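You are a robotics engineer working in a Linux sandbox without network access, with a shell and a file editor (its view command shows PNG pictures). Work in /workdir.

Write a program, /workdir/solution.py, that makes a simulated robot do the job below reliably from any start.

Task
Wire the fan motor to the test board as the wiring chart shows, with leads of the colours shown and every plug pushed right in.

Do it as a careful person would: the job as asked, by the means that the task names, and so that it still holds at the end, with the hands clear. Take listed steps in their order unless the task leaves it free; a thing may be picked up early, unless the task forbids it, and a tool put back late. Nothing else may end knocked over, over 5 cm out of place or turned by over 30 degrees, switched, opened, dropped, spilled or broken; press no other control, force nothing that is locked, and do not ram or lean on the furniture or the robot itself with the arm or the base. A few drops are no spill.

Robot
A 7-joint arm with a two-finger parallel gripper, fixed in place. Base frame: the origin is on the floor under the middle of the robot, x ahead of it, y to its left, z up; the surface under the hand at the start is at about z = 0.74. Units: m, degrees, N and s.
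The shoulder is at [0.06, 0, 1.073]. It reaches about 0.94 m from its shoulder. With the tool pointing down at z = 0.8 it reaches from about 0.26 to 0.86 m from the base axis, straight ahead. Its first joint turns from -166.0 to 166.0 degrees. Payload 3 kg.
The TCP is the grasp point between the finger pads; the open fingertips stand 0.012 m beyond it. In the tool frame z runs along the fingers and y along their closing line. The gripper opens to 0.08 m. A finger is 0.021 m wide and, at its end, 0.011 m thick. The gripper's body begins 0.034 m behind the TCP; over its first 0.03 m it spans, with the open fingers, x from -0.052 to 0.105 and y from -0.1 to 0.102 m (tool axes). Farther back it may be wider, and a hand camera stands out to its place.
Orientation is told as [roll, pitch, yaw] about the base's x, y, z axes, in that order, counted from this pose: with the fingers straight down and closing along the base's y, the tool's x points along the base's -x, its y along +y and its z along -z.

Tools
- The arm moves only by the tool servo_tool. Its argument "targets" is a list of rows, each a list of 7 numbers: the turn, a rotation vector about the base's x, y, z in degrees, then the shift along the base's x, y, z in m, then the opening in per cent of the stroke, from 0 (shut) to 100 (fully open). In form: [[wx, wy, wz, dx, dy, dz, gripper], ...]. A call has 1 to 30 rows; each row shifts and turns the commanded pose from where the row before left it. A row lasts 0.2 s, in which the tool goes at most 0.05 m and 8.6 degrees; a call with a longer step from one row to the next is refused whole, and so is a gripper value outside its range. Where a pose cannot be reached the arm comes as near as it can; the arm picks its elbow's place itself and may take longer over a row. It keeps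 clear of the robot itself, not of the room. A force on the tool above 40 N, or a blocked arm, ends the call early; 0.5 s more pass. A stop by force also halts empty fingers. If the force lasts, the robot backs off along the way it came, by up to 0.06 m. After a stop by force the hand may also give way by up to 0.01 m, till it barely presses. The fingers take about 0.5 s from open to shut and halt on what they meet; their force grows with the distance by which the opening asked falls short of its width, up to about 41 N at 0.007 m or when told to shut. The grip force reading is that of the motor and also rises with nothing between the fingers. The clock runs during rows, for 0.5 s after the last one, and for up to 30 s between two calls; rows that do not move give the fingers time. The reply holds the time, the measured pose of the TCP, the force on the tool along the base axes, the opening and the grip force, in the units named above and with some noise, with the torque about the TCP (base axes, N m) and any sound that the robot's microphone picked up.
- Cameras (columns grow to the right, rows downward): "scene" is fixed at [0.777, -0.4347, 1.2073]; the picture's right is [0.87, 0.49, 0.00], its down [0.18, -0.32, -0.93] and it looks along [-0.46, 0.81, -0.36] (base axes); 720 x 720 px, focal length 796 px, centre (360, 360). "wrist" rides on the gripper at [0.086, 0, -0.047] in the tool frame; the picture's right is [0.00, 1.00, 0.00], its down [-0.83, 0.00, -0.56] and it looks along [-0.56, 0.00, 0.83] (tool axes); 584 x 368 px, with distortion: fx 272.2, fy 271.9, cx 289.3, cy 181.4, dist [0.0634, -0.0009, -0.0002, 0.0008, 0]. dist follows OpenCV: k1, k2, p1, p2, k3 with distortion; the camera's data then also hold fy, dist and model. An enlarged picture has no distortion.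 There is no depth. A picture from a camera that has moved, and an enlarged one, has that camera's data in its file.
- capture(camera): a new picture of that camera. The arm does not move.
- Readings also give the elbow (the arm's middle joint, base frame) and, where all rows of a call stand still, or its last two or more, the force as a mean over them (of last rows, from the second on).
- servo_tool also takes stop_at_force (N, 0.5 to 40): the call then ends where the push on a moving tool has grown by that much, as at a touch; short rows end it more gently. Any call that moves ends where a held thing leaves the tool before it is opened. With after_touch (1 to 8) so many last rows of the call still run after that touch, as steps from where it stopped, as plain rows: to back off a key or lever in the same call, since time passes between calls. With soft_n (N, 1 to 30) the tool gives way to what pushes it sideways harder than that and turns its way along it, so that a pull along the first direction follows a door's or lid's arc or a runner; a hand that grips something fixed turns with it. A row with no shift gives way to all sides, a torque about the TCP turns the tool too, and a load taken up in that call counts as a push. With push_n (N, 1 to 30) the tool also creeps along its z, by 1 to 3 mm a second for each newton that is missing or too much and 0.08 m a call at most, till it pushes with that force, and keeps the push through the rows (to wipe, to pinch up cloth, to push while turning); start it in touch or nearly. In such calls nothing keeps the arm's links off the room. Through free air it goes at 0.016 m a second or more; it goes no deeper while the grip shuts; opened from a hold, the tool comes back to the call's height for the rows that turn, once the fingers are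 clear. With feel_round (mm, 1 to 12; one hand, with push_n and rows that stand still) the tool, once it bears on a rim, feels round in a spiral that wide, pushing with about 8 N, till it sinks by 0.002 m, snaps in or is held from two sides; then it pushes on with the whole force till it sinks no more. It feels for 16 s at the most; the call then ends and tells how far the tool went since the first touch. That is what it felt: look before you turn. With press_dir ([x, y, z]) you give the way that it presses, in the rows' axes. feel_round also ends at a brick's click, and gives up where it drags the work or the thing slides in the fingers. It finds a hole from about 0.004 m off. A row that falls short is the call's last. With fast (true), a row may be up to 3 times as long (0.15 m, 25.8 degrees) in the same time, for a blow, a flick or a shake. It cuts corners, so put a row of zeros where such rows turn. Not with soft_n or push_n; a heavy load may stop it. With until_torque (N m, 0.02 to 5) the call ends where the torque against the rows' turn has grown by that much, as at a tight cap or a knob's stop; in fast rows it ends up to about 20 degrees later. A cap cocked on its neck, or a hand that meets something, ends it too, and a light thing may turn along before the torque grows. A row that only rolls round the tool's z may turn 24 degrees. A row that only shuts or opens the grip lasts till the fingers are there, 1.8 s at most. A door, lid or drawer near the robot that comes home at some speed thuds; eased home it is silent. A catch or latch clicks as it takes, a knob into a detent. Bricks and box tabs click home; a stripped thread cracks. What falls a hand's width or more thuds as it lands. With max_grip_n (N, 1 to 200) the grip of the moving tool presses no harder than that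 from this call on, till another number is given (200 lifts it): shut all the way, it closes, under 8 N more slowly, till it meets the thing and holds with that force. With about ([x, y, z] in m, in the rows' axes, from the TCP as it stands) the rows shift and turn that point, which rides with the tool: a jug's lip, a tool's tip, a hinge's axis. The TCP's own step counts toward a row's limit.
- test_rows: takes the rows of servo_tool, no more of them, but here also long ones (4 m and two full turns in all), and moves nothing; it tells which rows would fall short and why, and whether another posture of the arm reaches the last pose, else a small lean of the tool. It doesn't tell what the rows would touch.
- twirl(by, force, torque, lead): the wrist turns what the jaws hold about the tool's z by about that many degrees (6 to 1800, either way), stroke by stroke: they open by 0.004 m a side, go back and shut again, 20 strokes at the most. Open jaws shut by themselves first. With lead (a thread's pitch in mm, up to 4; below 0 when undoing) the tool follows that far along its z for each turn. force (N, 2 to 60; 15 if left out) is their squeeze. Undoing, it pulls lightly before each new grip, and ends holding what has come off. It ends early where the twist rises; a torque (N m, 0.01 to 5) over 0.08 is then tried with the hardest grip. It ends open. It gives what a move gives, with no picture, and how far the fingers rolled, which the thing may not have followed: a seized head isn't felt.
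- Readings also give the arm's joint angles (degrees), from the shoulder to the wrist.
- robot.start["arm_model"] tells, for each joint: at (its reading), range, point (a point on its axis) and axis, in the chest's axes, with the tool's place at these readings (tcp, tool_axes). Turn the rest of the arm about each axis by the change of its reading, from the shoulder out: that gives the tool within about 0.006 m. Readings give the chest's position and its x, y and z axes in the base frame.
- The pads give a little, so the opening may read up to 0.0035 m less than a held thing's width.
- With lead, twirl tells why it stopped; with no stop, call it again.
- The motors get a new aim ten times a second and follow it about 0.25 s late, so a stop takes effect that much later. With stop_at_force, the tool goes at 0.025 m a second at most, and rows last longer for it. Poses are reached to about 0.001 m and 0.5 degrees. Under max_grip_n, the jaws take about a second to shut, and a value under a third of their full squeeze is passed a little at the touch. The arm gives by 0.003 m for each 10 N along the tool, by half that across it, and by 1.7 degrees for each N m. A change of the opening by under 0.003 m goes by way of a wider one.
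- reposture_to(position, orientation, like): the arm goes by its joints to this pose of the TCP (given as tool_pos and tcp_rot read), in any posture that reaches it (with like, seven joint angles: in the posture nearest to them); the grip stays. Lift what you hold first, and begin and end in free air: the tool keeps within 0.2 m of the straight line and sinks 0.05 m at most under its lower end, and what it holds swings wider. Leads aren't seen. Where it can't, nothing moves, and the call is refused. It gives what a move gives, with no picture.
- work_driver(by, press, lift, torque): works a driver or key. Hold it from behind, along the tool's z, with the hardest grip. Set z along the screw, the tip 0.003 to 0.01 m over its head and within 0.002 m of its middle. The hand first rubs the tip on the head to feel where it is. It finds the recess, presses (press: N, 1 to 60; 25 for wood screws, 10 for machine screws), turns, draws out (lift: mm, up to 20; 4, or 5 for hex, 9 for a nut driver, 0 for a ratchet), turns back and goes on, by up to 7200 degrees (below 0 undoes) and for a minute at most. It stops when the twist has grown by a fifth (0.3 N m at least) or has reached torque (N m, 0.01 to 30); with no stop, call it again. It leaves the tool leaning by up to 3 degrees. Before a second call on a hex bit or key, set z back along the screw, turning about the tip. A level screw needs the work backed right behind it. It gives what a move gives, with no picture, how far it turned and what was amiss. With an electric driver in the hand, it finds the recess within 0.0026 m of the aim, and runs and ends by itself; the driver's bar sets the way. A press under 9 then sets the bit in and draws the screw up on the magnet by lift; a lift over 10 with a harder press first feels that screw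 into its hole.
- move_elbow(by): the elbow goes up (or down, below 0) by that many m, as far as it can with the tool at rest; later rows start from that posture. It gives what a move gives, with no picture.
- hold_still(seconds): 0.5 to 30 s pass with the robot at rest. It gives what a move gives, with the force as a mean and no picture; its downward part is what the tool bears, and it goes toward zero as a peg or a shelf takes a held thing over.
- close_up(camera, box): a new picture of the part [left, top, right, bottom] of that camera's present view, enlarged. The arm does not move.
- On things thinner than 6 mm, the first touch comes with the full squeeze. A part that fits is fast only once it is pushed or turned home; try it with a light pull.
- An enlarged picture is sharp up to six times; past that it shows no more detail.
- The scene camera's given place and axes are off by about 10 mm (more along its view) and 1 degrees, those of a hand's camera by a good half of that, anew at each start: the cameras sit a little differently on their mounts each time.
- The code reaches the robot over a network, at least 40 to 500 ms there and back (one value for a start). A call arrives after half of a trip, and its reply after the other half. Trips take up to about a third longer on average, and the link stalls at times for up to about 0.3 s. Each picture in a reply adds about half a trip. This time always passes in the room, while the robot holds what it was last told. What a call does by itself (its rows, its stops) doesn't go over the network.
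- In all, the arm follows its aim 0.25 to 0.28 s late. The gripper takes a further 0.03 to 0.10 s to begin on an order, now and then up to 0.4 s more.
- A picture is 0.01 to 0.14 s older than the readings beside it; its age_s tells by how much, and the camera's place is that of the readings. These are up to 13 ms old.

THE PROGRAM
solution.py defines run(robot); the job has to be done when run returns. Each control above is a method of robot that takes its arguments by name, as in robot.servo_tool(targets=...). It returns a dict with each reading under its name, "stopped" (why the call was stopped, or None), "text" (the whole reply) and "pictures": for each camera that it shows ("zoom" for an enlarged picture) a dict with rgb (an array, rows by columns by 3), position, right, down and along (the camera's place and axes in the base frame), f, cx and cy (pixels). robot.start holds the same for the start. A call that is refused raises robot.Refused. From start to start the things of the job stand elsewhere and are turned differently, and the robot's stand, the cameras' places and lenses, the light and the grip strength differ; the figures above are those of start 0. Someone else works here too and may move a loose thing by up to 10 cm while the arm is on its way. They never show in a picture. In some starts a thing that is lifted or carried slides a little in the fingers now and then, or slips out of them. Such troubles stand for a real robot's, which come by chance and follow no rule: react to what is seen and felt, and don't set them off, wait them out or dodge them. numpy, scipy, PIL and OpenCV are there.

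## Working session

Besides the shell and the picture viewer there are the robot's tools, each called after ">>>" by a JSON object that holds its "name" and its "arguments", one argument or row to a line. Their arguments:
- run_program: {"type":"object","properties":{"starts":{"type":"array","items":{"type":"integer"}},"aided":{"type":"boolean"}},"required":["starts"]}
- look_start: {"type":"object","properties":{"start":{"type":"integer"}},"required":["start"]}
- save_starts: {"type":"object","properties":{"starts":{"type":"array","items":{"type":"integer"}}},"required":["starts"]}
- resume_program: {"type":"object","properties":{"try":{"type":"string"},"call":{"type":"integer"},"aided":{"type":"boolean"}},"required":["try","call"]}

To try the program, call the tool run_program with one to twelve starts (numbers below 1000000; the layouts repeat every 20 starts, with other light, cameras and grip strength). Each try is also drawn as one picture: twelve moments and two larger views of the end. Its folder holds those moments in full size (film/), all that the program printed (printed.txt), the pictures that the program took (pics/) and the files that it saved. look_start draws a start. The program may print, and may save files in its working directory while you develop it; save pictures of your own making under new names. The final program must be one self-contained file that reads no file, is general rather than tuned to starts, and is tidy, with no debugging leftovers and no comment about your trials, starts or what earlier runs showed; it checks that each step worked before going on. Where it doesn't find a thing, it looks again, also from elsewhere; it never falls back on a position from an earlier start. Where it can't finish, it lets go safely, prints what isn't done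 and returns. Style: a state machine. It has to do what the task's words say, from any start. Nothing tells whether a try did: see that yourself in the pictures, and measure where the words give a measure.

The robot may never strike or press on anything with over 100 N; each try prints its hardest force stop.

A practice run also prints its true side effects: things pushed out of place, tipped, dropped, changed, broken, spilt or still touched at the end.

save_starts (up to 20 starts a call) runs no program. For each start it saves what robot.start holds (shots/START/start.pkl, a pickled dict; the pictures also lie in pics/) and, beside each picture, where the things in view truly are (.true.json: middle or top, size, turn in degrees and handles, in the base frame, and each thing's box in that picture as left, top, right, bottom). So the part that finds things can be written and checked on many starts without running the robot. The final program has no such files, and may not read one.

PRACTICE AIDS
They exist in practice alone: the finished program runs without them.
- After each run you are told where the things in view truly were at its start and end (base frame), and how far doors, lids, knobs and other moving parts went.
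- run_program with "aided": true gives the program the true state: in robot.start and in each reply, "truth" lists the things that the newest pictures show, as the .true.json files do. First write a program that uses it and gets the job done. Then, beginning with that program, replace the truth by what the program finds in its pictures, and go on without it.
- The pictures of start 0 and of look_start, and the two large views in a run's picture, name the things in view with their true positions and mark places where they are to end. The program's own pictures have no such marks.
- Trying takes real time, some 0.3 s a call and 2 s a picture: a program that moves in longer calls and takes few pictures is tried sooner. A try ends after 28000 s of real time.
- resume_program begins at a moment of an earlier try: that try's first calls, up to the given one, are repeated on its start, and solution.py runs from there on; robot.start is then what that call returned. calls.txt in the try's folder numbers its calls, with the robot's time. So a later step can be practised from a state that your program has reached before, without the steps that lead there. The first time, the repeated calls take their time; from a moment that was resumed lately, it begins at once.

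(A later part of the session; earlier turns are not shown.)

```bash
cd /workdir; cat src/50_grips.py src/60_order.py; cat dev/hook.py
```

```text
# ---------------------------------------------------------------- room for the hand

def standing_points(first, second):
    """Points on things that stand up from the bench, by stereo between two views side by side."""
    cell, middle = 0.001, (first.position + second.position) / 2
    base = (second.position - first.position) * (1, 1, 0)
    across, down = unit(base) * cell, np.cross(UP, unit(base)) * cell
    corner = middle * (1, 1, 0) + (0.08, 0, 0) - 300 * across - 200 * down
    flats = []
    for view in (first, second):
        picture = np.dstack([np.log(view.rgb + 8.0) * 46, view.paint[..., 3] - view.paint[..., :2].max(2)])
        flats.append(cv2.warpPerspective(picture, view.homography(corner, across, down), (600, 400),
                                         flags=cv2.INTER_LINEAR | cv2.WARP_INVERSE_MAP))
    left, right = [np.clip(128 + 3 * (flat - cv2.GaussianBlur(flat, (0, 0), 6))[..., :3], 0, 255).astype(np.uint8)
                   for flat in flats]
    matcher = cv2.StereoSGBM_create(-6, 48, 5, 600, 2400, 1, 31, 15, 150, 1, cv2.STEREO_SGBM_MODE_HH)
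    shift = matcher.compute(left, right) / 16 * cell
    edges = np.abs(cv2.Sobel(cv2.GaussianBlur(flats[0][..., 1], (0, 0), 1.0), -1, 1, 0)) > 8
    counts = cv2.erode(np.minimum(flats[0][..., 3], flats[1][..., 3]), np.ones((7, 7))) > 0.7
    rows, cols = np.nonzero(edges & counts & (shift > 0))
    ground = corner + cols[:, None] * across + rows[:, None] * down
    share = shift[rows, cols] / (shift[rows, cols] + np.linalg.norm(base))
    points = ground + (first.position - ground) * share[:, None]
    beside = (points[:, 1] > 0.035) | (points[:, 1] < -0.56)
    return points[beside & (points[:, 2] > 0.018) & (points[:, 0] < 0.03)]


class Relief:
    """How high the solid things stand over each spot of the bench."""

    CELL = 0.002
    CORNER = np.array([-0.5, -0.85])

    def __init__(self, sockets, standing, seated, loose):
        self.heights = np.zeros((350, 600), np.float32)
        self.add(standing + 0.004 * UP, 0.006)
        ends = sockets[max(sockets)][0][1] - 0.028, sockets[1][0][1] + 0.025
        for front, top in ((-0.003, BOARD_HEIGHT + 0.003), (0.032, 0.25)):
            (row, first), (_, last) = self.cells(np.array([[front, y] for y in ends]))
            self.heights[row:, first:last] = top
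        for plug in seated:
            self.add(plug.at(np.arange(-BODY_LENGTH, 0, 0.002)) + 0.007 * UP, 0.008)
            self.add(plug.at(np.arange(-TAIL_LENGTH, 0, 0.002)) + 0.003 * UP, 0.004)
        for plug in loose:
            self.add(plug.at(np.arange(-BODY_LENGTH, -0.003, 0.002)) + 0.001 * UP, 0.004)
            self.add(plug.at(np.arange(-TAIL_LENGTH + 0.004, PIN_LENGTH - 0.002, 0.002)), 0.0)

    def cells(self, points):
        cells = np.round((points[..., :2] - self.CORNER) / self.CELL).astype(int)
        return np.clip(cells, 0, np.array(self.heights.shape) - 1)

    def add(self, points, radius):
        layer = np.zeros_like(self.heights)
        np.maximum.at(layer, tuple(self.cells(points).T), points[:, 2])
        disc = cv2.getStructuringElement(cv2.MORPH_ELLIPSE, (2 * round(radius / self.CELL) + 1,) * 2)
        self.heights = np.maximum(self.heights, cv2.dilate(layer, disc))

    def clearance(self, pose, gap):
        points = pose[0] + hand_points(round(gap, 3)) @ pose[1].T
        return (points[:, 2] - self.heights[tuple(self.cells(points).T)]).min()


@functools.cache
def hand_points(gap):
    """Points on the underside of the hand, in the tool's axes."""
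    def plate(xs, ys, z):
        return [(x, y, z) for x in np.linspace(*xs, int(np.ptp(xs) / 0.004) + 2)
                for y in np.linspace(*ys, int(np.ptp(ys) / 0.004) + 2)]

    points = plate((-0.021, 0.021), (-0.095, 0.095), -0.034) + plate((-0.029, 0.029), (-0.101, 0.101), -0.05)
    points += plate((-0.052, -0.029), (-0.022, 0.022), -0.047) + plate((0.03, 0.105), (-0.024, 0.024), -0.046)
    for side, z in itertools.product((1, -1), np.linspace(FINGER_TIP, -0.034, 7)):
        outer = gap / 2 + FINGER_THICK + 0.35 * (FINGER_TIP - z)
        points += plate((-FINGER_HALF, FINGER_HALF), (side * gap / 2, side * outer), z)
    return np.array(points)


Hold = collections.namedtuple("Hold", "purpose cost point direction radius")
Grip = collections.namedtuple("Grip", "cost hold pose gap entry")


def holds(plug, views):
    """Where to take a lead: by the plug to plug it in or to turn it round, or by the cable to draw it clear."""
    yield Hold("plug in", 0.0, plug.at(-GRIP_BACK), plug.axis, PLUG_RADIUS)
    yield Hold("plug in", 0.7, plug.at(-GRIP_BACK - 0.005), plug.axis, PLUG_RADIUS)
    if plug.axis[0] < 0:
        yield Hold("turn round", 2.5, plug.middle, -plug.axis, PLUG_RADIUS)
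    *_, (paths, costs) = follow_cable(views, plug, 10 * CABLE_STEP)
    path = paths[costs.argmin()]
    for k in (3, 5, 7, 9):
        direction = unit((path[k - 1] - path[k + 1]) * (1, 1, 0))
        yield Hold("draw clear", 3.0 + 0.05 * k, path[k], direction * np.sign(direction[0]), CABLE_RADIUS)


def pose_over(point, axes, tip_height):
    """The pose whose fingers pass the point and end at this height."""
    height = tip_height - FINGER_TIP * axes[2, 2] + FINGER_HALF * abs(axes[2, 0])
    return point + axes[:, 2] * (height - point[2]) / axes[2, 2], axes


def stiffness(cables):
    """How hard it is to bend cables aside at these points: hardest right behind a seated plug."""
    return (cables[:, 2] > 0.026) / (0.012 + (-TAIL_LENGTH - cables[:, 0]).clip(0))


def way_in(over, cables, relief):
    """The best pose at the height of this one for the shut fingers to come down between the cables."""
    position, axes = over
    level = np.column_stack([np.cross(axes[:, 1], UP), axes[:, 1]])
    tips = position + FINGER_TIP * axes[:, 2]
    cables = cables[cables[:, 2] > tips[2]]
    spots = ((cables - tips) @ level)[:, None]
    steps = np.array(list(itertools.product(np.arange(-0.036, 0.037, 0.003), repeat=2)))
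    room = (np.abs(spots - steps) - (FINGER_HALF, FINGER_THICK)).max(2).min(0, initial=1.0)
    crossed = (np.abs(spots - steps / 2) < np.abs(steps) / 2 + (FINGER_HALF, 0.0)).all(2)
    costs = 25 * np.linalg.norm(steps * (1.0, 1.3), axis=1) + 4 * ramp(-room, -0.005, 0.001) ** 2
    costs += 3 * (crossed * np.abs(spots[..., 1]) * stiffness(cables)[:, None]).max(0, initial=0.0)
    for k in np.argsort(costs)[:60]:
        way = [moved(over, share * level @ steps[k]) for share in (1.0, 0.5)]
        if all(relief.clearance(pose, 0.0) > 0.0 for pose in way):
            return way[0], costs[k]
    return over, np.inf


def plan_grip(hold, relief, cables):
    """The best way for the fingers to get to a hold, or None."""
    point, best = hold.point, None
    off_line = np.cross(cables - point, hold.direction)
    cables = cables[np.linalg.norm(off_line * (0.6, 0.6, 1.0), axis=1) > 0.0045]
    rise = np.degrees(np.arcsin(hold.direction[2]))
    for turn, lean in itertools.product((0, 8, -8, 16, -16, 24, -24), (6, 11, 16)):
        yaw = wrap(bearing(hold.direction) + turn)
        axes = attitude(yaw, -lean - rise)
        cost = hold.cost + (turn / 18) ** 2 + ((lean - 6) / 12) ** 2 + (yaw / 75) ** 4 + (rise / 25) ** 2
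        if abs(yaw) > 110 or (best and cost > best.cost):
            continue
        ahead, aside, above = ((cables - point) @ np.column_stack([heading(yaw), heading(yaw + 90), UP])).T
        between = np.abs(ahead + above.clip(0) * np.tan(np.radians(lean))) < FINGER_HALF + 0.003
        over = pose_over(point, axes, point[2] + hold.radius + 0.003)
        entry, detour = way_in(over, cables, relief)
        for margin in (0.006, 0.004, 0.0025):
            gap = 2 * (hold.radius + margin) + 0.024 * abs(np.sin(np.radians(turn)))
            pressed = (gap / 2 + FINGER_THICK + 0.002 + 0.25 * above.clip(0) - np.abs(aside)).clip(0) * between
            low = ((pressed > 0) & (above < 0.003)).sum() > 3 and hold.radius == PLUG_RADIUS
            pinched = between & (np.abs(aside) < gap / 2) & (above > 0.009 - 2 * hold.radius) & (above < 0.011)
            total = (cost + detour + 150 * (0.006 - margin) + low * (lean / 10) ** 2
                     + 2.5 * ramp(pinched.sum(), 3, 25) + (pressed * stiffness(cables)).max(initial=0.0))
            lowest = 0.0042 if low else hold.radius / 6
            pose = pose_over(point, axes, max(point[2] + hold.radius - 0.011, lowest))
            if total < (best.cost if best else np.inf) and relief.clearance(pose, gap + 0.002) >= 0.0:
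                best = Grip(total, hold, pose, gap, entry)
    return best


def free_place(pose, clutter, relief):
    """Where on the bench, near a pose of the hand, a plug can best be laid down."""
    def crowding(position):
        apart = (clutter - position)[:, :2] @ pose[1][:2, :2] / (0.035, 0.022)
        crowd = np.log1p(np.exp(-(apart ** 2).sum(1)).sum())
        return crowd + 15 * np.linalg.norm((position - pose[0])[:2]) + 10 * (relief.clearance((position, pose[1]), 0.03) < 0)

    rows = np.clip(pose[0][1] + np.arange(-0.09, 0.091, 0.015), -0.52, -0.01)
    return min((np.array([x, y, pose[0][2]]) for x in (-0.11, -0.135, -0.16) for y in rows), key=crowding), pose[1]


# ---------------------------------------------------------------- the order of work

def hanging_cable(first, second):
    """Roughly where a cable runs, seen from above, between plugs in two sockets."""
    t = np.linspace(0, 1, 60)[:, None]
    reach = 0.5 * CABLE_LENGTH * (1 - (np.linalg.norm(first - second) / CABLE_LENGTH) ** 2) ** 0.8
    return first + (second - first) * t * t * (3 - 2 * t) - heading(0) * (TAIL_LENGTH + 4 * reach * t * (1 - t))


def first_moves(lead, wire, sockets):
    """The ways to begin a wire with a lead, as (cost, plug, socket): short ones that leave the other plug free."""
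    for (plug, other), (socket, last) in itertools.product((lead, lead[::-1]), (wire[1:], wire[:0:-1])):
        here, beside, there = plug.middle[1], other.middle[1], sockets[socket][0][1]
        crossed = (here - beside) * (there - sockets[last][0][1]) < 0
        passed = ramp((there - beside) * np.sign(beside - here), -0.03, -0.005)
        yield (abs(there - here) / 0.17) ** 3 + 0.6 * crossed + 1.5 * passed, plug, socket


def rank_moves(leads, wires, sockets):
    """All first moves with the cost of the whole job after them: finished cables should not cover loose plugs."""
    def covers(wire, lead):
        path = hanging_cable(sockets[wire[1]][0], sockets[wire[2]][0])
        total = 0.0
        for plug in lead:
            apart = np.linalg.norm((path - plug.middle)[:, :2], axis=1).min()
            total += np.exp(-(apart / 0.016) ** 2) * (1 + ramp(-plug.middle[0], 0.08, 0.13))
            total += np.exp(-(apart / 0.030) ** 2) * 1.5 * ramp(plug.middle[0], -0.08, -0.055)
        return total

    def swept(lead, wire, other):
        span = [plug.middle[1] for plug in lead] + [sockets[n][0][1] for n in wire[1:]]
        return 0.25 * sum(min(span) < plug.middle[1] < max(span) for plug in other)

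    @functools.cache
    def harm(lead, wire, other):
        return covers(wire, other) + swept(lead, wire, other)

    @functools.cache
    def beginnings(lead, wire):
        return list(first_moves(lead, wire, sockets))

    def moves(leads, wires):
        for lead, wire in itertools.product(leads, wires):
            if lead[0].colour == wire[0]:
                after = least(leads - {lead}, wires - {wire}) + sum(harm(lead, wire, other) for other in leads - {lead})
                yield from ((cost + after, plug, socket) for cost, plug, socket in beginnings(lead, wire))

    @functools.cache
    def least(leads, wires):
        return min((move[0] for move in moves(leads, wires)), default=0.0)

    return sorted(moves(frozenset(leads), frozenset(wires)), key=lambda move: move[0])




# ---- development only
def _hook():
    import pickle, time, builtins
    np.set_printoptions(precision=4, suppress=True, linewidth=200)
    log = open('log.txt', 'w'); t0 = time.time(); ctx = {'n': 0}
    def say(*a):
        builtins.print(*a, file=log, flush=True)
    globals()['print'] = lambda *a: (say('!!', *a), builtins.print(*a) if str(a[0]).startswith('Not') else None)
    move = Arm.move
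    def logged(self, *poses, **k):
        ok = move(self, *poses, **k); r = self.reply
        if ctx.get('loud'):
            e = Rotation.from_matrix(self.pose[1] @ TOOL_DOWN).as_euler('xyz', degrees=True)
            say('   t%.0f' % r['time'], 'p', (self.pose[0] * 1000).round(1), 'aim-p', ((self.aim[0] - self.pose[0]) * 1000).round(1), e.round(1), 'F', self.force.round(1), 'op', r['opening'], r['grasp_force'], r.get('heard', ''), (r['stopped'] or '')[:70])
        return ok
    Arm.move = logged
    look = Eye.look
    def seen(self, *a):
        v = look(self, *a); ctx['views'].append(dict(v.__dict__)); return v
    Eye.look = seen
    def wrap_state(name):
        f = getattr(Job, name)
        def g(self):
            ctx['views'] = []; ctx['loud'] = name not in ('survey', 'find_board', 'find_neighbours', 'read_chart'); ctx['n'] += 1
            say('== %d %s t=%.0f real=%.0f' % (ctx['n'], name, self.arm.reply['time'], time.time() - t0))
            try:
                return f(self)
            finally:
                P = lambda p: None if p is None else (p.colour, p.nose, p.axis, p.score)
                if name == 'survey':
                    say('   ', ' '.join('%s%.2f(%d,%d,%d;%d)' % (p.colour[0], p.score, *(p.middle * 1000), bearing(p.axis)) for p in self.loose))
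                if name == 'withdraw':
                    out = []
                    for k, p in sorted(self.seated.items()):
                        f2 = fit_plug([v.without([q for q in self.seated.values() if q is not p]) for v in self.views], p)
                        out.append('%d%s%.1f(%.1f)' % (k, p.colour[0], f2.score, (f2.nose - p.nose)[0] * 1000))
                    say('!! END', len(self.seated), ' '.join(out))
                if name == 'choose' and self.grip and self.grip.pose:
                    gr = self.grip
                    say('   ', self.plug.colour, (self.plug.middle * 1000).round(), 'yaw %.0f' % bearing(self.plug.axis), '->', self.socket, 'cost %.2f gap %.3f' % (gr.cost, gr.gap), Rotation.from_matrix(gr.pose[1] @ TOOL_DOWN).as_euler('xyz', degrees=True).round(), (gr.pose[0] * 1000).round(1), 'entry', ((gr.entry[0] - gr.pose[0]) * 1000).round(), gr.hold.purpose, gr.hold.cost)
                if ctx['views'] and name != 'find_board':
                    pickle.dump(dict(origin=self.arm.frame.origin, axes=self.arm.frame.axes, sockets=self.sockets, views=ctx['views'], standing=self.standing, loose=[P(p) for p in self.loose], seated={k: P(p) for k, p in self.seated.items()}, leads=[[P(p) for p in l] for l in self.leads], held=P(self.held), plug=P(self.plug), socket=self.socket, mount=self.eye.mount, wires=self.wires), open('s%03d_%s.pkl' % (ctx['n'], name), 'wb'))
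        setattr(Job, name, g)
    for name in STATES:
        if hasattr(Job, name): wrap_state(name)
STATES = 'find_board read_chart find_neighbours survey choose approach reach take draw_clear carry insert push_home release put_down withdraw inspect press'.split()
_hook()
```

```bash
cd /workdir; cat src/20_board.py; cat dev/u.py dev/r dev/lg.sh dev/sm.py dev/ch.py; ls dev runs; du -sh runs; df -h . | tail -1
```

```text
# ---------------------------------------------------------------- the sockets

def find_discs(view):
    """Pixel centres and widths of the dark oval spots in a picture."""
    grey = cv2.GaussianBlur(view.rgb.astype(np.float32).mean(2), (0, 0), 0.6)
    size = int(view.f * 0.13) | 1
    paper = cv2.morphologyEx(grey, cv2.MORPH_CLOSE, np.ones((size, size), np.uint8))
    dark = ndimage.binary_fill_holes(grey < 0.62 * paper)
    labels, _ = ndimage.label(dark)
    discs = []
    for index, (rows, cols) in enumerate(ndimage.find_objects(labels), 1):
        if min(rows.start, cols.start) < 3 or rows.stop > grey.shape[0] - 3 or cols.stop > grey.shape[1] - 3:
            continue
        window = np.s_[rows.start - 3:rows.stop + 3, cols.start - 3:cols.stop + 3]
        spot = (labels[window] == index).astype(np.uint8)
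        outline = max(cv2.findContours(spot, cv2.RETR_EXTERNAL, cv2.CHAIN_APPROX_NONE)[0], key=len)
        if not 12 <= len(outline) <= 3 * size:
            continue
        centre, widths, angle = cv2.fitEllipse(outline)
        if min(widths) < max(3.0, 0.35 * max(widths)):
            continue
        turn = cv2.getRotationMatrix2D((0, 0), angle, 1)[:, :2]
        radii = np.linalg.norm((outline[:, 0] - centre) @ turn.T / widths * 2, axis=1)
        if np.abs(radii - 1).max() * min(widths) / 2 > 0.8 + 0.02 * min(widths):
            continue
        kernel = np.ones((3, 3), np.uint8)
        grown = cv2.dilate(spot, kernel)
        light = np.median(grey[window][cv2.dilate(grown, kernel) > grown])
        deep = np.percentile(grey[window][spot > 0], 30)
        weight = np.clip((light - grey[window]) / max(light - deep, 1.0), 0, 1) * grown
        weight[cv2.erode(spot, kernel) > 0] = 1
        row, col = ndimage.center_of_mass(weight)
        discs.append((col + cols.start - 3, row + rows.start - 3, max(widths) + 1))
    return np.array(discs).reshape(-1, 3)


def socket_candidates(view):
    """Where the spots of a socket's size would be if they stood at a socket's height."""
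    discs = find_discs(view)
    points = view.on_level(discs[:, :2], SOCKET_HEIGHT)
    widths = discs[:, 2] * view.depth(points) / view.f
    return points[(widths > 0.7 * DISC_WIDTH) & (widths < 1.45 * DISC_WIDTH)]


def socket_rows(points, eye_place):
    """Unbroken rows of points at the sockets' pitch, longest first: (middle, facing, count)."""
    runs = []
        if abs(np.linalg.norm(b - a) / SOCKET_PITCH - 1) > 0.15:
            continue
        run = [a, b]
        while True:
            off = np.linalg.norm(points - run[-1] - (run[-1] - a) / (len(run) - 1), axis=1)
            if off.min() > 0.003:
                break
            run.append(points[off.argmin()])
        if len(run) >= 3:
            runs.append(np.array(run))
    rows, taken = [], np.full((1, 3), np.inf)
    for run in sorted(runs, key=len, reverse=True):
        if np.linalg.norm(run[:, None] - taken, axis=2).min() > 0.008:
            taken = np.vstack([taken, run])
            facing = np.cross(UP, np.polyfit(np.arange(len(run)), run, 1)[0])
            facing *= np.sign(facing @ (run[0] - eye_place))
            rows.append((run.mean(0), np.degrees(np.arctan2(facing[1], facing[0])), len(run)))
    return rows


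def socket_places(boxes):
    """Sockets 1 to 14, from x, y, z and yaw of the middle of each box's row."""
    places = []
    for (x, y, z, yaw), count in zip(boxes, BOX_SOCKETS):
        offsets = (np.arange(count) - (count - 1) / 2) * SOCKET_PITCH
        places.append(np.array([x, y, z]) + offsets[:, None] * heading(yaw - 90))
    return np.vstack(places)


def calibrate(views, boxes):
    """Fit the camera's mount and the two boxes to the sockets seen from many poses."""
    discs = [find_discs(view) for view in views]
    state = np.r_[np.zeros(6), np.ravel(boxes)]

    def predicted(values):
        places = socket_places(values[6:].reshape(2, 4))
        for view in views:
            view.set_mount(values[:6])
        return places, [view.project(places) for view in views]

    def misfit(values):
        pixels = predicted(values)[1]
        errors = [(pixels[v][s] - seen) * 280 / views[v].f for v, s, seen in matches]
        return np.r_[np.ravel(errors), values[:3] / 0.05, values[3:6] / 0.05]

    for reach in (0.016, 0.012, 0.005, 0.002):
        places, pixels = predicted(state)
        matches = []
        for v in range(len(views)):
            for s, place in enumerate(places):
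                scale = views[v].depth(place) / views[v].f
                off = np.linalg.norm(discs[v][:, :2] - pixels[v][s], axis=1) * scale
                off[np.abs(discs[v][:, 2] * scale / DISC_WIDTH - 1.1) > 0.35] = np.inf
                if len(off) and scale > 0 and off.min() < reach:
                    matches.append((v, s, discs[v][off.argmin(), :2]))
        if len(matches) < 12:
            raise Trouble("too few sockets were seen")
        scales = np.r_[np.full(6, 1e-3), [1e-3, 1e-3, 1e-3, 0.1] * 2]
        fit = least_squares(misfit, state, loss="cauchy", f_scale=40 * reach + 0.3, x_scale=scales)
        state = fit.x
    error = np.median(np.abs(fit.fun[:-6]))
    unsure = 0.2 * np.sqrt(np.diag(np.linalg.pinv(fit.jac.T @ fit.jac))[:3].max())
    if error > 0.3 or unsure > 0.0005 or len({s for _, s, _ in matches}) < sum(BOX_SOCKETS):
        raise Trouble("the sockets' pictures do not agree")
    return state[:6], state[6:].reshape(2, 4), (float(error), float(unsure), len(matches))


def look_wide(eye):
    return [eye.look(box) for box in ((0, 90, 320, 290), (264, 90, 584, 290))]


def rows_in(views):
    return socket_rows(np.vstack([socket_candidates(view) for view in views]), views[-1].position)


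def look_for_row(arm, eye):
    """Turn about the base, high over the bench, till a row of sockets shows."""
    position = arm.pose[0]
    first = now = np.degrees(np.arctan2(position[1], position[0]))
    for offset in (0, -35, 35, -70, 70, -110, 110):
        azimuth = np.clip(first + offset, -140, 140)
        arc = np.linspace(now, azimuth, int(abs(azimuth - now) / 15) + 2)[1:]
        arm.move(*[(0.38 * heading(a) + 0.30 * UP, attitude(a, -12)) for a in arc], rest=1)
        now = azimuth
        rows = rows_in(look_wide(eye))
        if rows and rows[0][2] >= 4:
            return rows[0]
    raise Trouble("the test board was not found")


def find_boxes(arm, eye):
    """Stand before the sockets and tell the board's row of ten from the motor's row of four."""
    middle, yaw, _ = look_for_row(arm, eye)
    left = heading(yaw + 90)
    middle = middle - np.clip(middle @ left, -0.15, 0.15) * left
    views = []
    for aside in (0.0, -0.1, 0.1, -0.2, 0.2):
        place = middle - 0.23 * heading(yaw) + aside * left + 0.25 * UP
        arm.move(pose_for_camera(place, attitude(yaw, -5)), rest=2)
        views += look_wide(eye)
        rows = [row for row in rows_in(views) if abs(wrap(row[1] - yaw)) < 20]
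        for board, motor in itertools.permutations(rows, 2):
            if (board[2], motor[2]) == BOX_SOCKETS and abs((board[0] - motor[0]) @ heading(yaw)) < 0.1:
                return views, np.array([[*board[0], board[1]], [*motor[0], motor[1]]])
    raise Trouble("not all the sockets were found")


def measure_board(arm, eye):
    """Find the sockets, calibrate the camera on them, and set the arm's frame at socket 1."""
    views, boxes = find_boxes(arm, eye)
    middle, yaw = socket_places(boxes).mean(0), boxes[0, 3]
    for left, turn, pitch, roll, back, over in ((0.10, -35, 0, 0, 0.16, 0.17), (0.12, 0, 0, 22, 0.14, 0.17),
                                                (0.00, 0, 14, 0, 0.10, 0.20), (-0.10, 0, 0, -22, 0.14, 0.17),
                                                (-0.08, 35, 0, 0, 0.16, 0.17), (-0.12, -30, 0, 0, 0.16, 0.16),
                                                (0.00, 0, -14, 0, 0.19, 0.13)):
        target = middle + left * heading(yaw + 90)
        place = target - back * heading(yaw + turn) + over * UP
        arm.move(pose_for_camera(place, attitude(yaw + turn, pitch, roll)), rest=3)
        views.append(eye.look())
    eye.mount, boxes, error = calibrate(views, boxes)
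    places = socket_places(boxes) + arm.frame.origin
    frame = Frame(places[0] - SOCKET_HEIGHT * UP, boxes[0, 3])
    arm.use_frame(frame)
    yaws = np.repeat(wrap(boxes[:, 3] - boxes[0, 3]), BOX_SOCKETS)
    return {n + 1: (frame.pose(place, np.eye(3))[0], yaws[n]) for n, place in enumerate(places)}


import sys,json,glob,pickle,os,cv2,numpy as np
np.set_printoptions(precision=4,suppress=True,linewidth=200)
def load_src(*skip):
    g={'__name__':'sol'}
    for f in sorted(glob.glob('/workdir/src/*.py')):
        exec(compile(open(f).read(),f,'exec'),g)
    return g
globals().update({k:v for k,v in load_src().items() if not k.startswith('__')})
def pic(f):
    d=json.load(open(f[:-4]+'.json'));d={k:(np.array(v) if isinstance(v,list) else v) for k,v in d.items()}
    d['rgb']=cv2.imread(f)[:,:,::-1].copy();return d
def board_of(run):
    for l in open(run+'/printed.txt'):
        if l.startswith('board ['):
            import re;o,y,m=re.match(r"board (\[.*?\]) (\S+) (\[.*?\])",l).groups();o,y,m=eval(o),eval(y),eval(m);return Frame(o,y),np.array(m)
def view(f,fr=None,m=None):
    if fr is None:
        b=board_of(os.path.dirname(os.path.dirname(f)));fr,m=b if b else (Frame(),np.zeros(6))
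    return View(pic(f),fr,m)
def sheet(ims,cols,out='/workdir/v/a.png',sc=1):
    ims=[cv2.resize(i,None,fx=sc,fy=sc,interpolation=cv2.INTER_AREA if sc<1 else cv2.INTER_CUBIC) if sc!=1 else i for i in ims]
    ims=[np.dstack([i]*3) if i.ndim==2 else i for i in ims]
    H=max(i.shape[0] for i in ims);W=max(i.shape[1] for i in ims)
    ims=[cv2.copyMakeBorder(np.ascontiguousarray(i),0,H-i.shape[0],0,W-i.shape[1],0) for i in ims]
    while len(ims)%cols: ims.append(ims[0]*0)
    cv2.imwrite(out,np.vstack([np.hstack(ims[r:r+cols]) for r in range(0,len(ims),cols)])[:,:,::-1])
def data(run):
    d=pickle.load(open(run+'/data.pkl','rb'));vs=[]
    for x in d['views']:
        v=View.__new__(View);v.__dict__.update(x);vs.append(v)
    d['views']=vs;return d
def truth_plugs(n,d):
    out={}
    for cam in ('scene','wrist'):
        for t in json.load(open('/workdir/shots/%d/pics/000_%s.true.json'%(n%20,cam)))['things']:
            if t['name'].endswith(' plug'):
                p=d['axes'].T@(np.array(t['centre'])-d['origin']);yaw=wrap(90+t['yaw']-np.degrees(np.arctan2(d['axes'][1,0],d['axes'][0,0])))
                out[tuple(t['centre'])]=(t['name'].split()[0],p,yaw)
    return list(out.values())
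def state(run,n):
    f=glob.glob('/workdir/runs/%s/s%03d_*.pkl'%(run,n))[0];d=pickle.load(open(f,'rb'));vs=[]
    for x in d['views']:
        v=View.__new__(View);v.__dict__.update(x);vs.append(v)
    d['views']=vs;memo={};M=lambda p:p and memo.setdefault((p[0],tuple(p[1])),Plug(*p))
    d['loose']=[M(p) for p in d['loose']];d['seated']={k:M(p) for k,p in d['seated'].items()};d['held']=M(d['held']);d['plug']=M(d['plug']);d['leads']=[tuple(map(M,l)) for l in d['leads']]
    return d
def topx(P):return np.round(np.stack([(.22-P[...,1])/.00125,(.03-P[...,0])/.00125],-1)).astype(np.int32)
def dots(im,P,zmax=.08):
    P=P[np.argsort(P[:,2])];q=topx(P);ok=(q>=0).all(1)&(q[:,0]<im.shape[1])&(q[:,1]<im.shape[0])
    if ok.any():im[q[ok,1],q[ok,0]]=cv2.applyColorMap((P[ok,2]/zmax*255).clip(0,255).astype(np.uint8)[:,None],cv2.COLORMAP_JET)[:,0,::-1]
    return im
#!/bin/bash
# run python from stdin with u.py available
cd /workdir/dev; exec python3 -
#!/bin/bash
# lg.sh run from to
awk -v a=$2 -v b=$3 '/^== /{n=$2} n>=a&&n<=b' /workdir/runs/$1/log.txt | sed 's/stopped in row/STOP/; s/: the force on the tool changed.*//; s/  */ /g; s/\[ /[/g' | cut -c1-${4:-170}
import sys,re
brief='-b' in sys.argv
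for r in [a for a in sys.argv[1:] if a!='-b']:
    L=open(r+'/log.txt').read().split('\n');out='';rows=[]
    for i,l in enumerate(L):
        if l.startswith('== ') and ' choose' in l and i+1<len(L):
            if out:rows.append(out)
            out=l.split()[1]+' '+re.sub(r'\s+',' ',L[i+1]).replace('[ ','[').replace('. ',' ').replace('.]',']').replace(' plug in 0.0','').replace('-0 ','0 ')[:130]
        elif l.startswith('!! depth'):out+=' d%.1f%s%s'%(1000*float(l.split()[2]),'S' if 'snap' in l else '','F' if l.endswith('F') else '')
        elif l.startswith('!! END'):rows.append(out);out=l[3:]
        elif l.startswith('!! #'):out+=' '+l[4:]
        elif l.startswith('!!'):out+=' | '+l[3:70]
    rows.append(out)
    t=[l for l in L if l.startswith('== ')][-1]
    print('#####',r,t,len(rows))
    rows=[o for k,o in enumerate(rows) if not(k and o.split()[1:]==rows[k-1].split()[1:])]
    for o in rows:
        o=o.replace('Setback: ','').replace('the fingers ','').replace('the plug ','').replace('no plug that is still wanted was seen within reach','NOPLUG').replace('did not get down','not down')
        if not brief or '|' in o or 'F' in o or 'END' in o or 'draw' in o or 'turn r' in o or o.count(' d-')+o.count(' d0')>2:print(o)
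from u import *
import time
class J(Job):
    def __init__(s,d):
        s.__dict__.update(d);s.tried=[];s.standing=d['standing'][(d['standing'][:,1]>.035)|(d['standing'][:,1]<-.56)]
def show(r,n):
    j=J(state(r,n));t=time.time();j.choose();g=j.grip
    print(r,n,'%.1fs'%(time.time()-t),j.plug.colour,(j.plug.middle*1000).round(),round(bearing(j.plug.axis)),j.socket,'%.2f'%g.cost,g.hold.purpose,g.hold.cost,Rotation.from_matrix(g.pose[1]@TOOL_DOWN).as_euler('xyz',degrees=True).round(),(g.pose[0]*1000).round(1),'%.3f'%g.gap,((g.entry[0]-g.pose[0])*1000).round())
    return j
dev:
__pycache__
ba0.py
ba1.py
ba2.py
ba3.py
c1.py
c2.py
c3.py
ch.py
ex.py
hook.py
hv.py
ih.py
info.py
lay.py
lg.sh
lib0.py
m.py
mont.py
o1.py
o2.py
p1.py
p2.py
proj.py
r
rect.py
run_collect.py
sm.py
src_009
t1.py
t2.py
u.py
x1.py

runs:
002_start0
003_start0
004_start0
005_start0
006_start10
006_start11
006_start3
006_start4
007_start0
007_start1
007_start11
007_start2
007_start3
007_start5
007_start6
007_start7
007_start8
007_start9
008_start10
008_start12
008_start13
008_start14
008_start15
008_start16
008_start17
008_start18
008_start19
008_start4
008_start5
008_start8
009_start0
009_start10
009_start15
009_start3
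010_start10
010_start3
011_start100
011_start101
011_start102
011_start103
011_start104
011_start105
011_start106
011_start107
011_start108
011_start109
4.7G	runs
/dev/vda        252G  6.2G   76G   8% /
```

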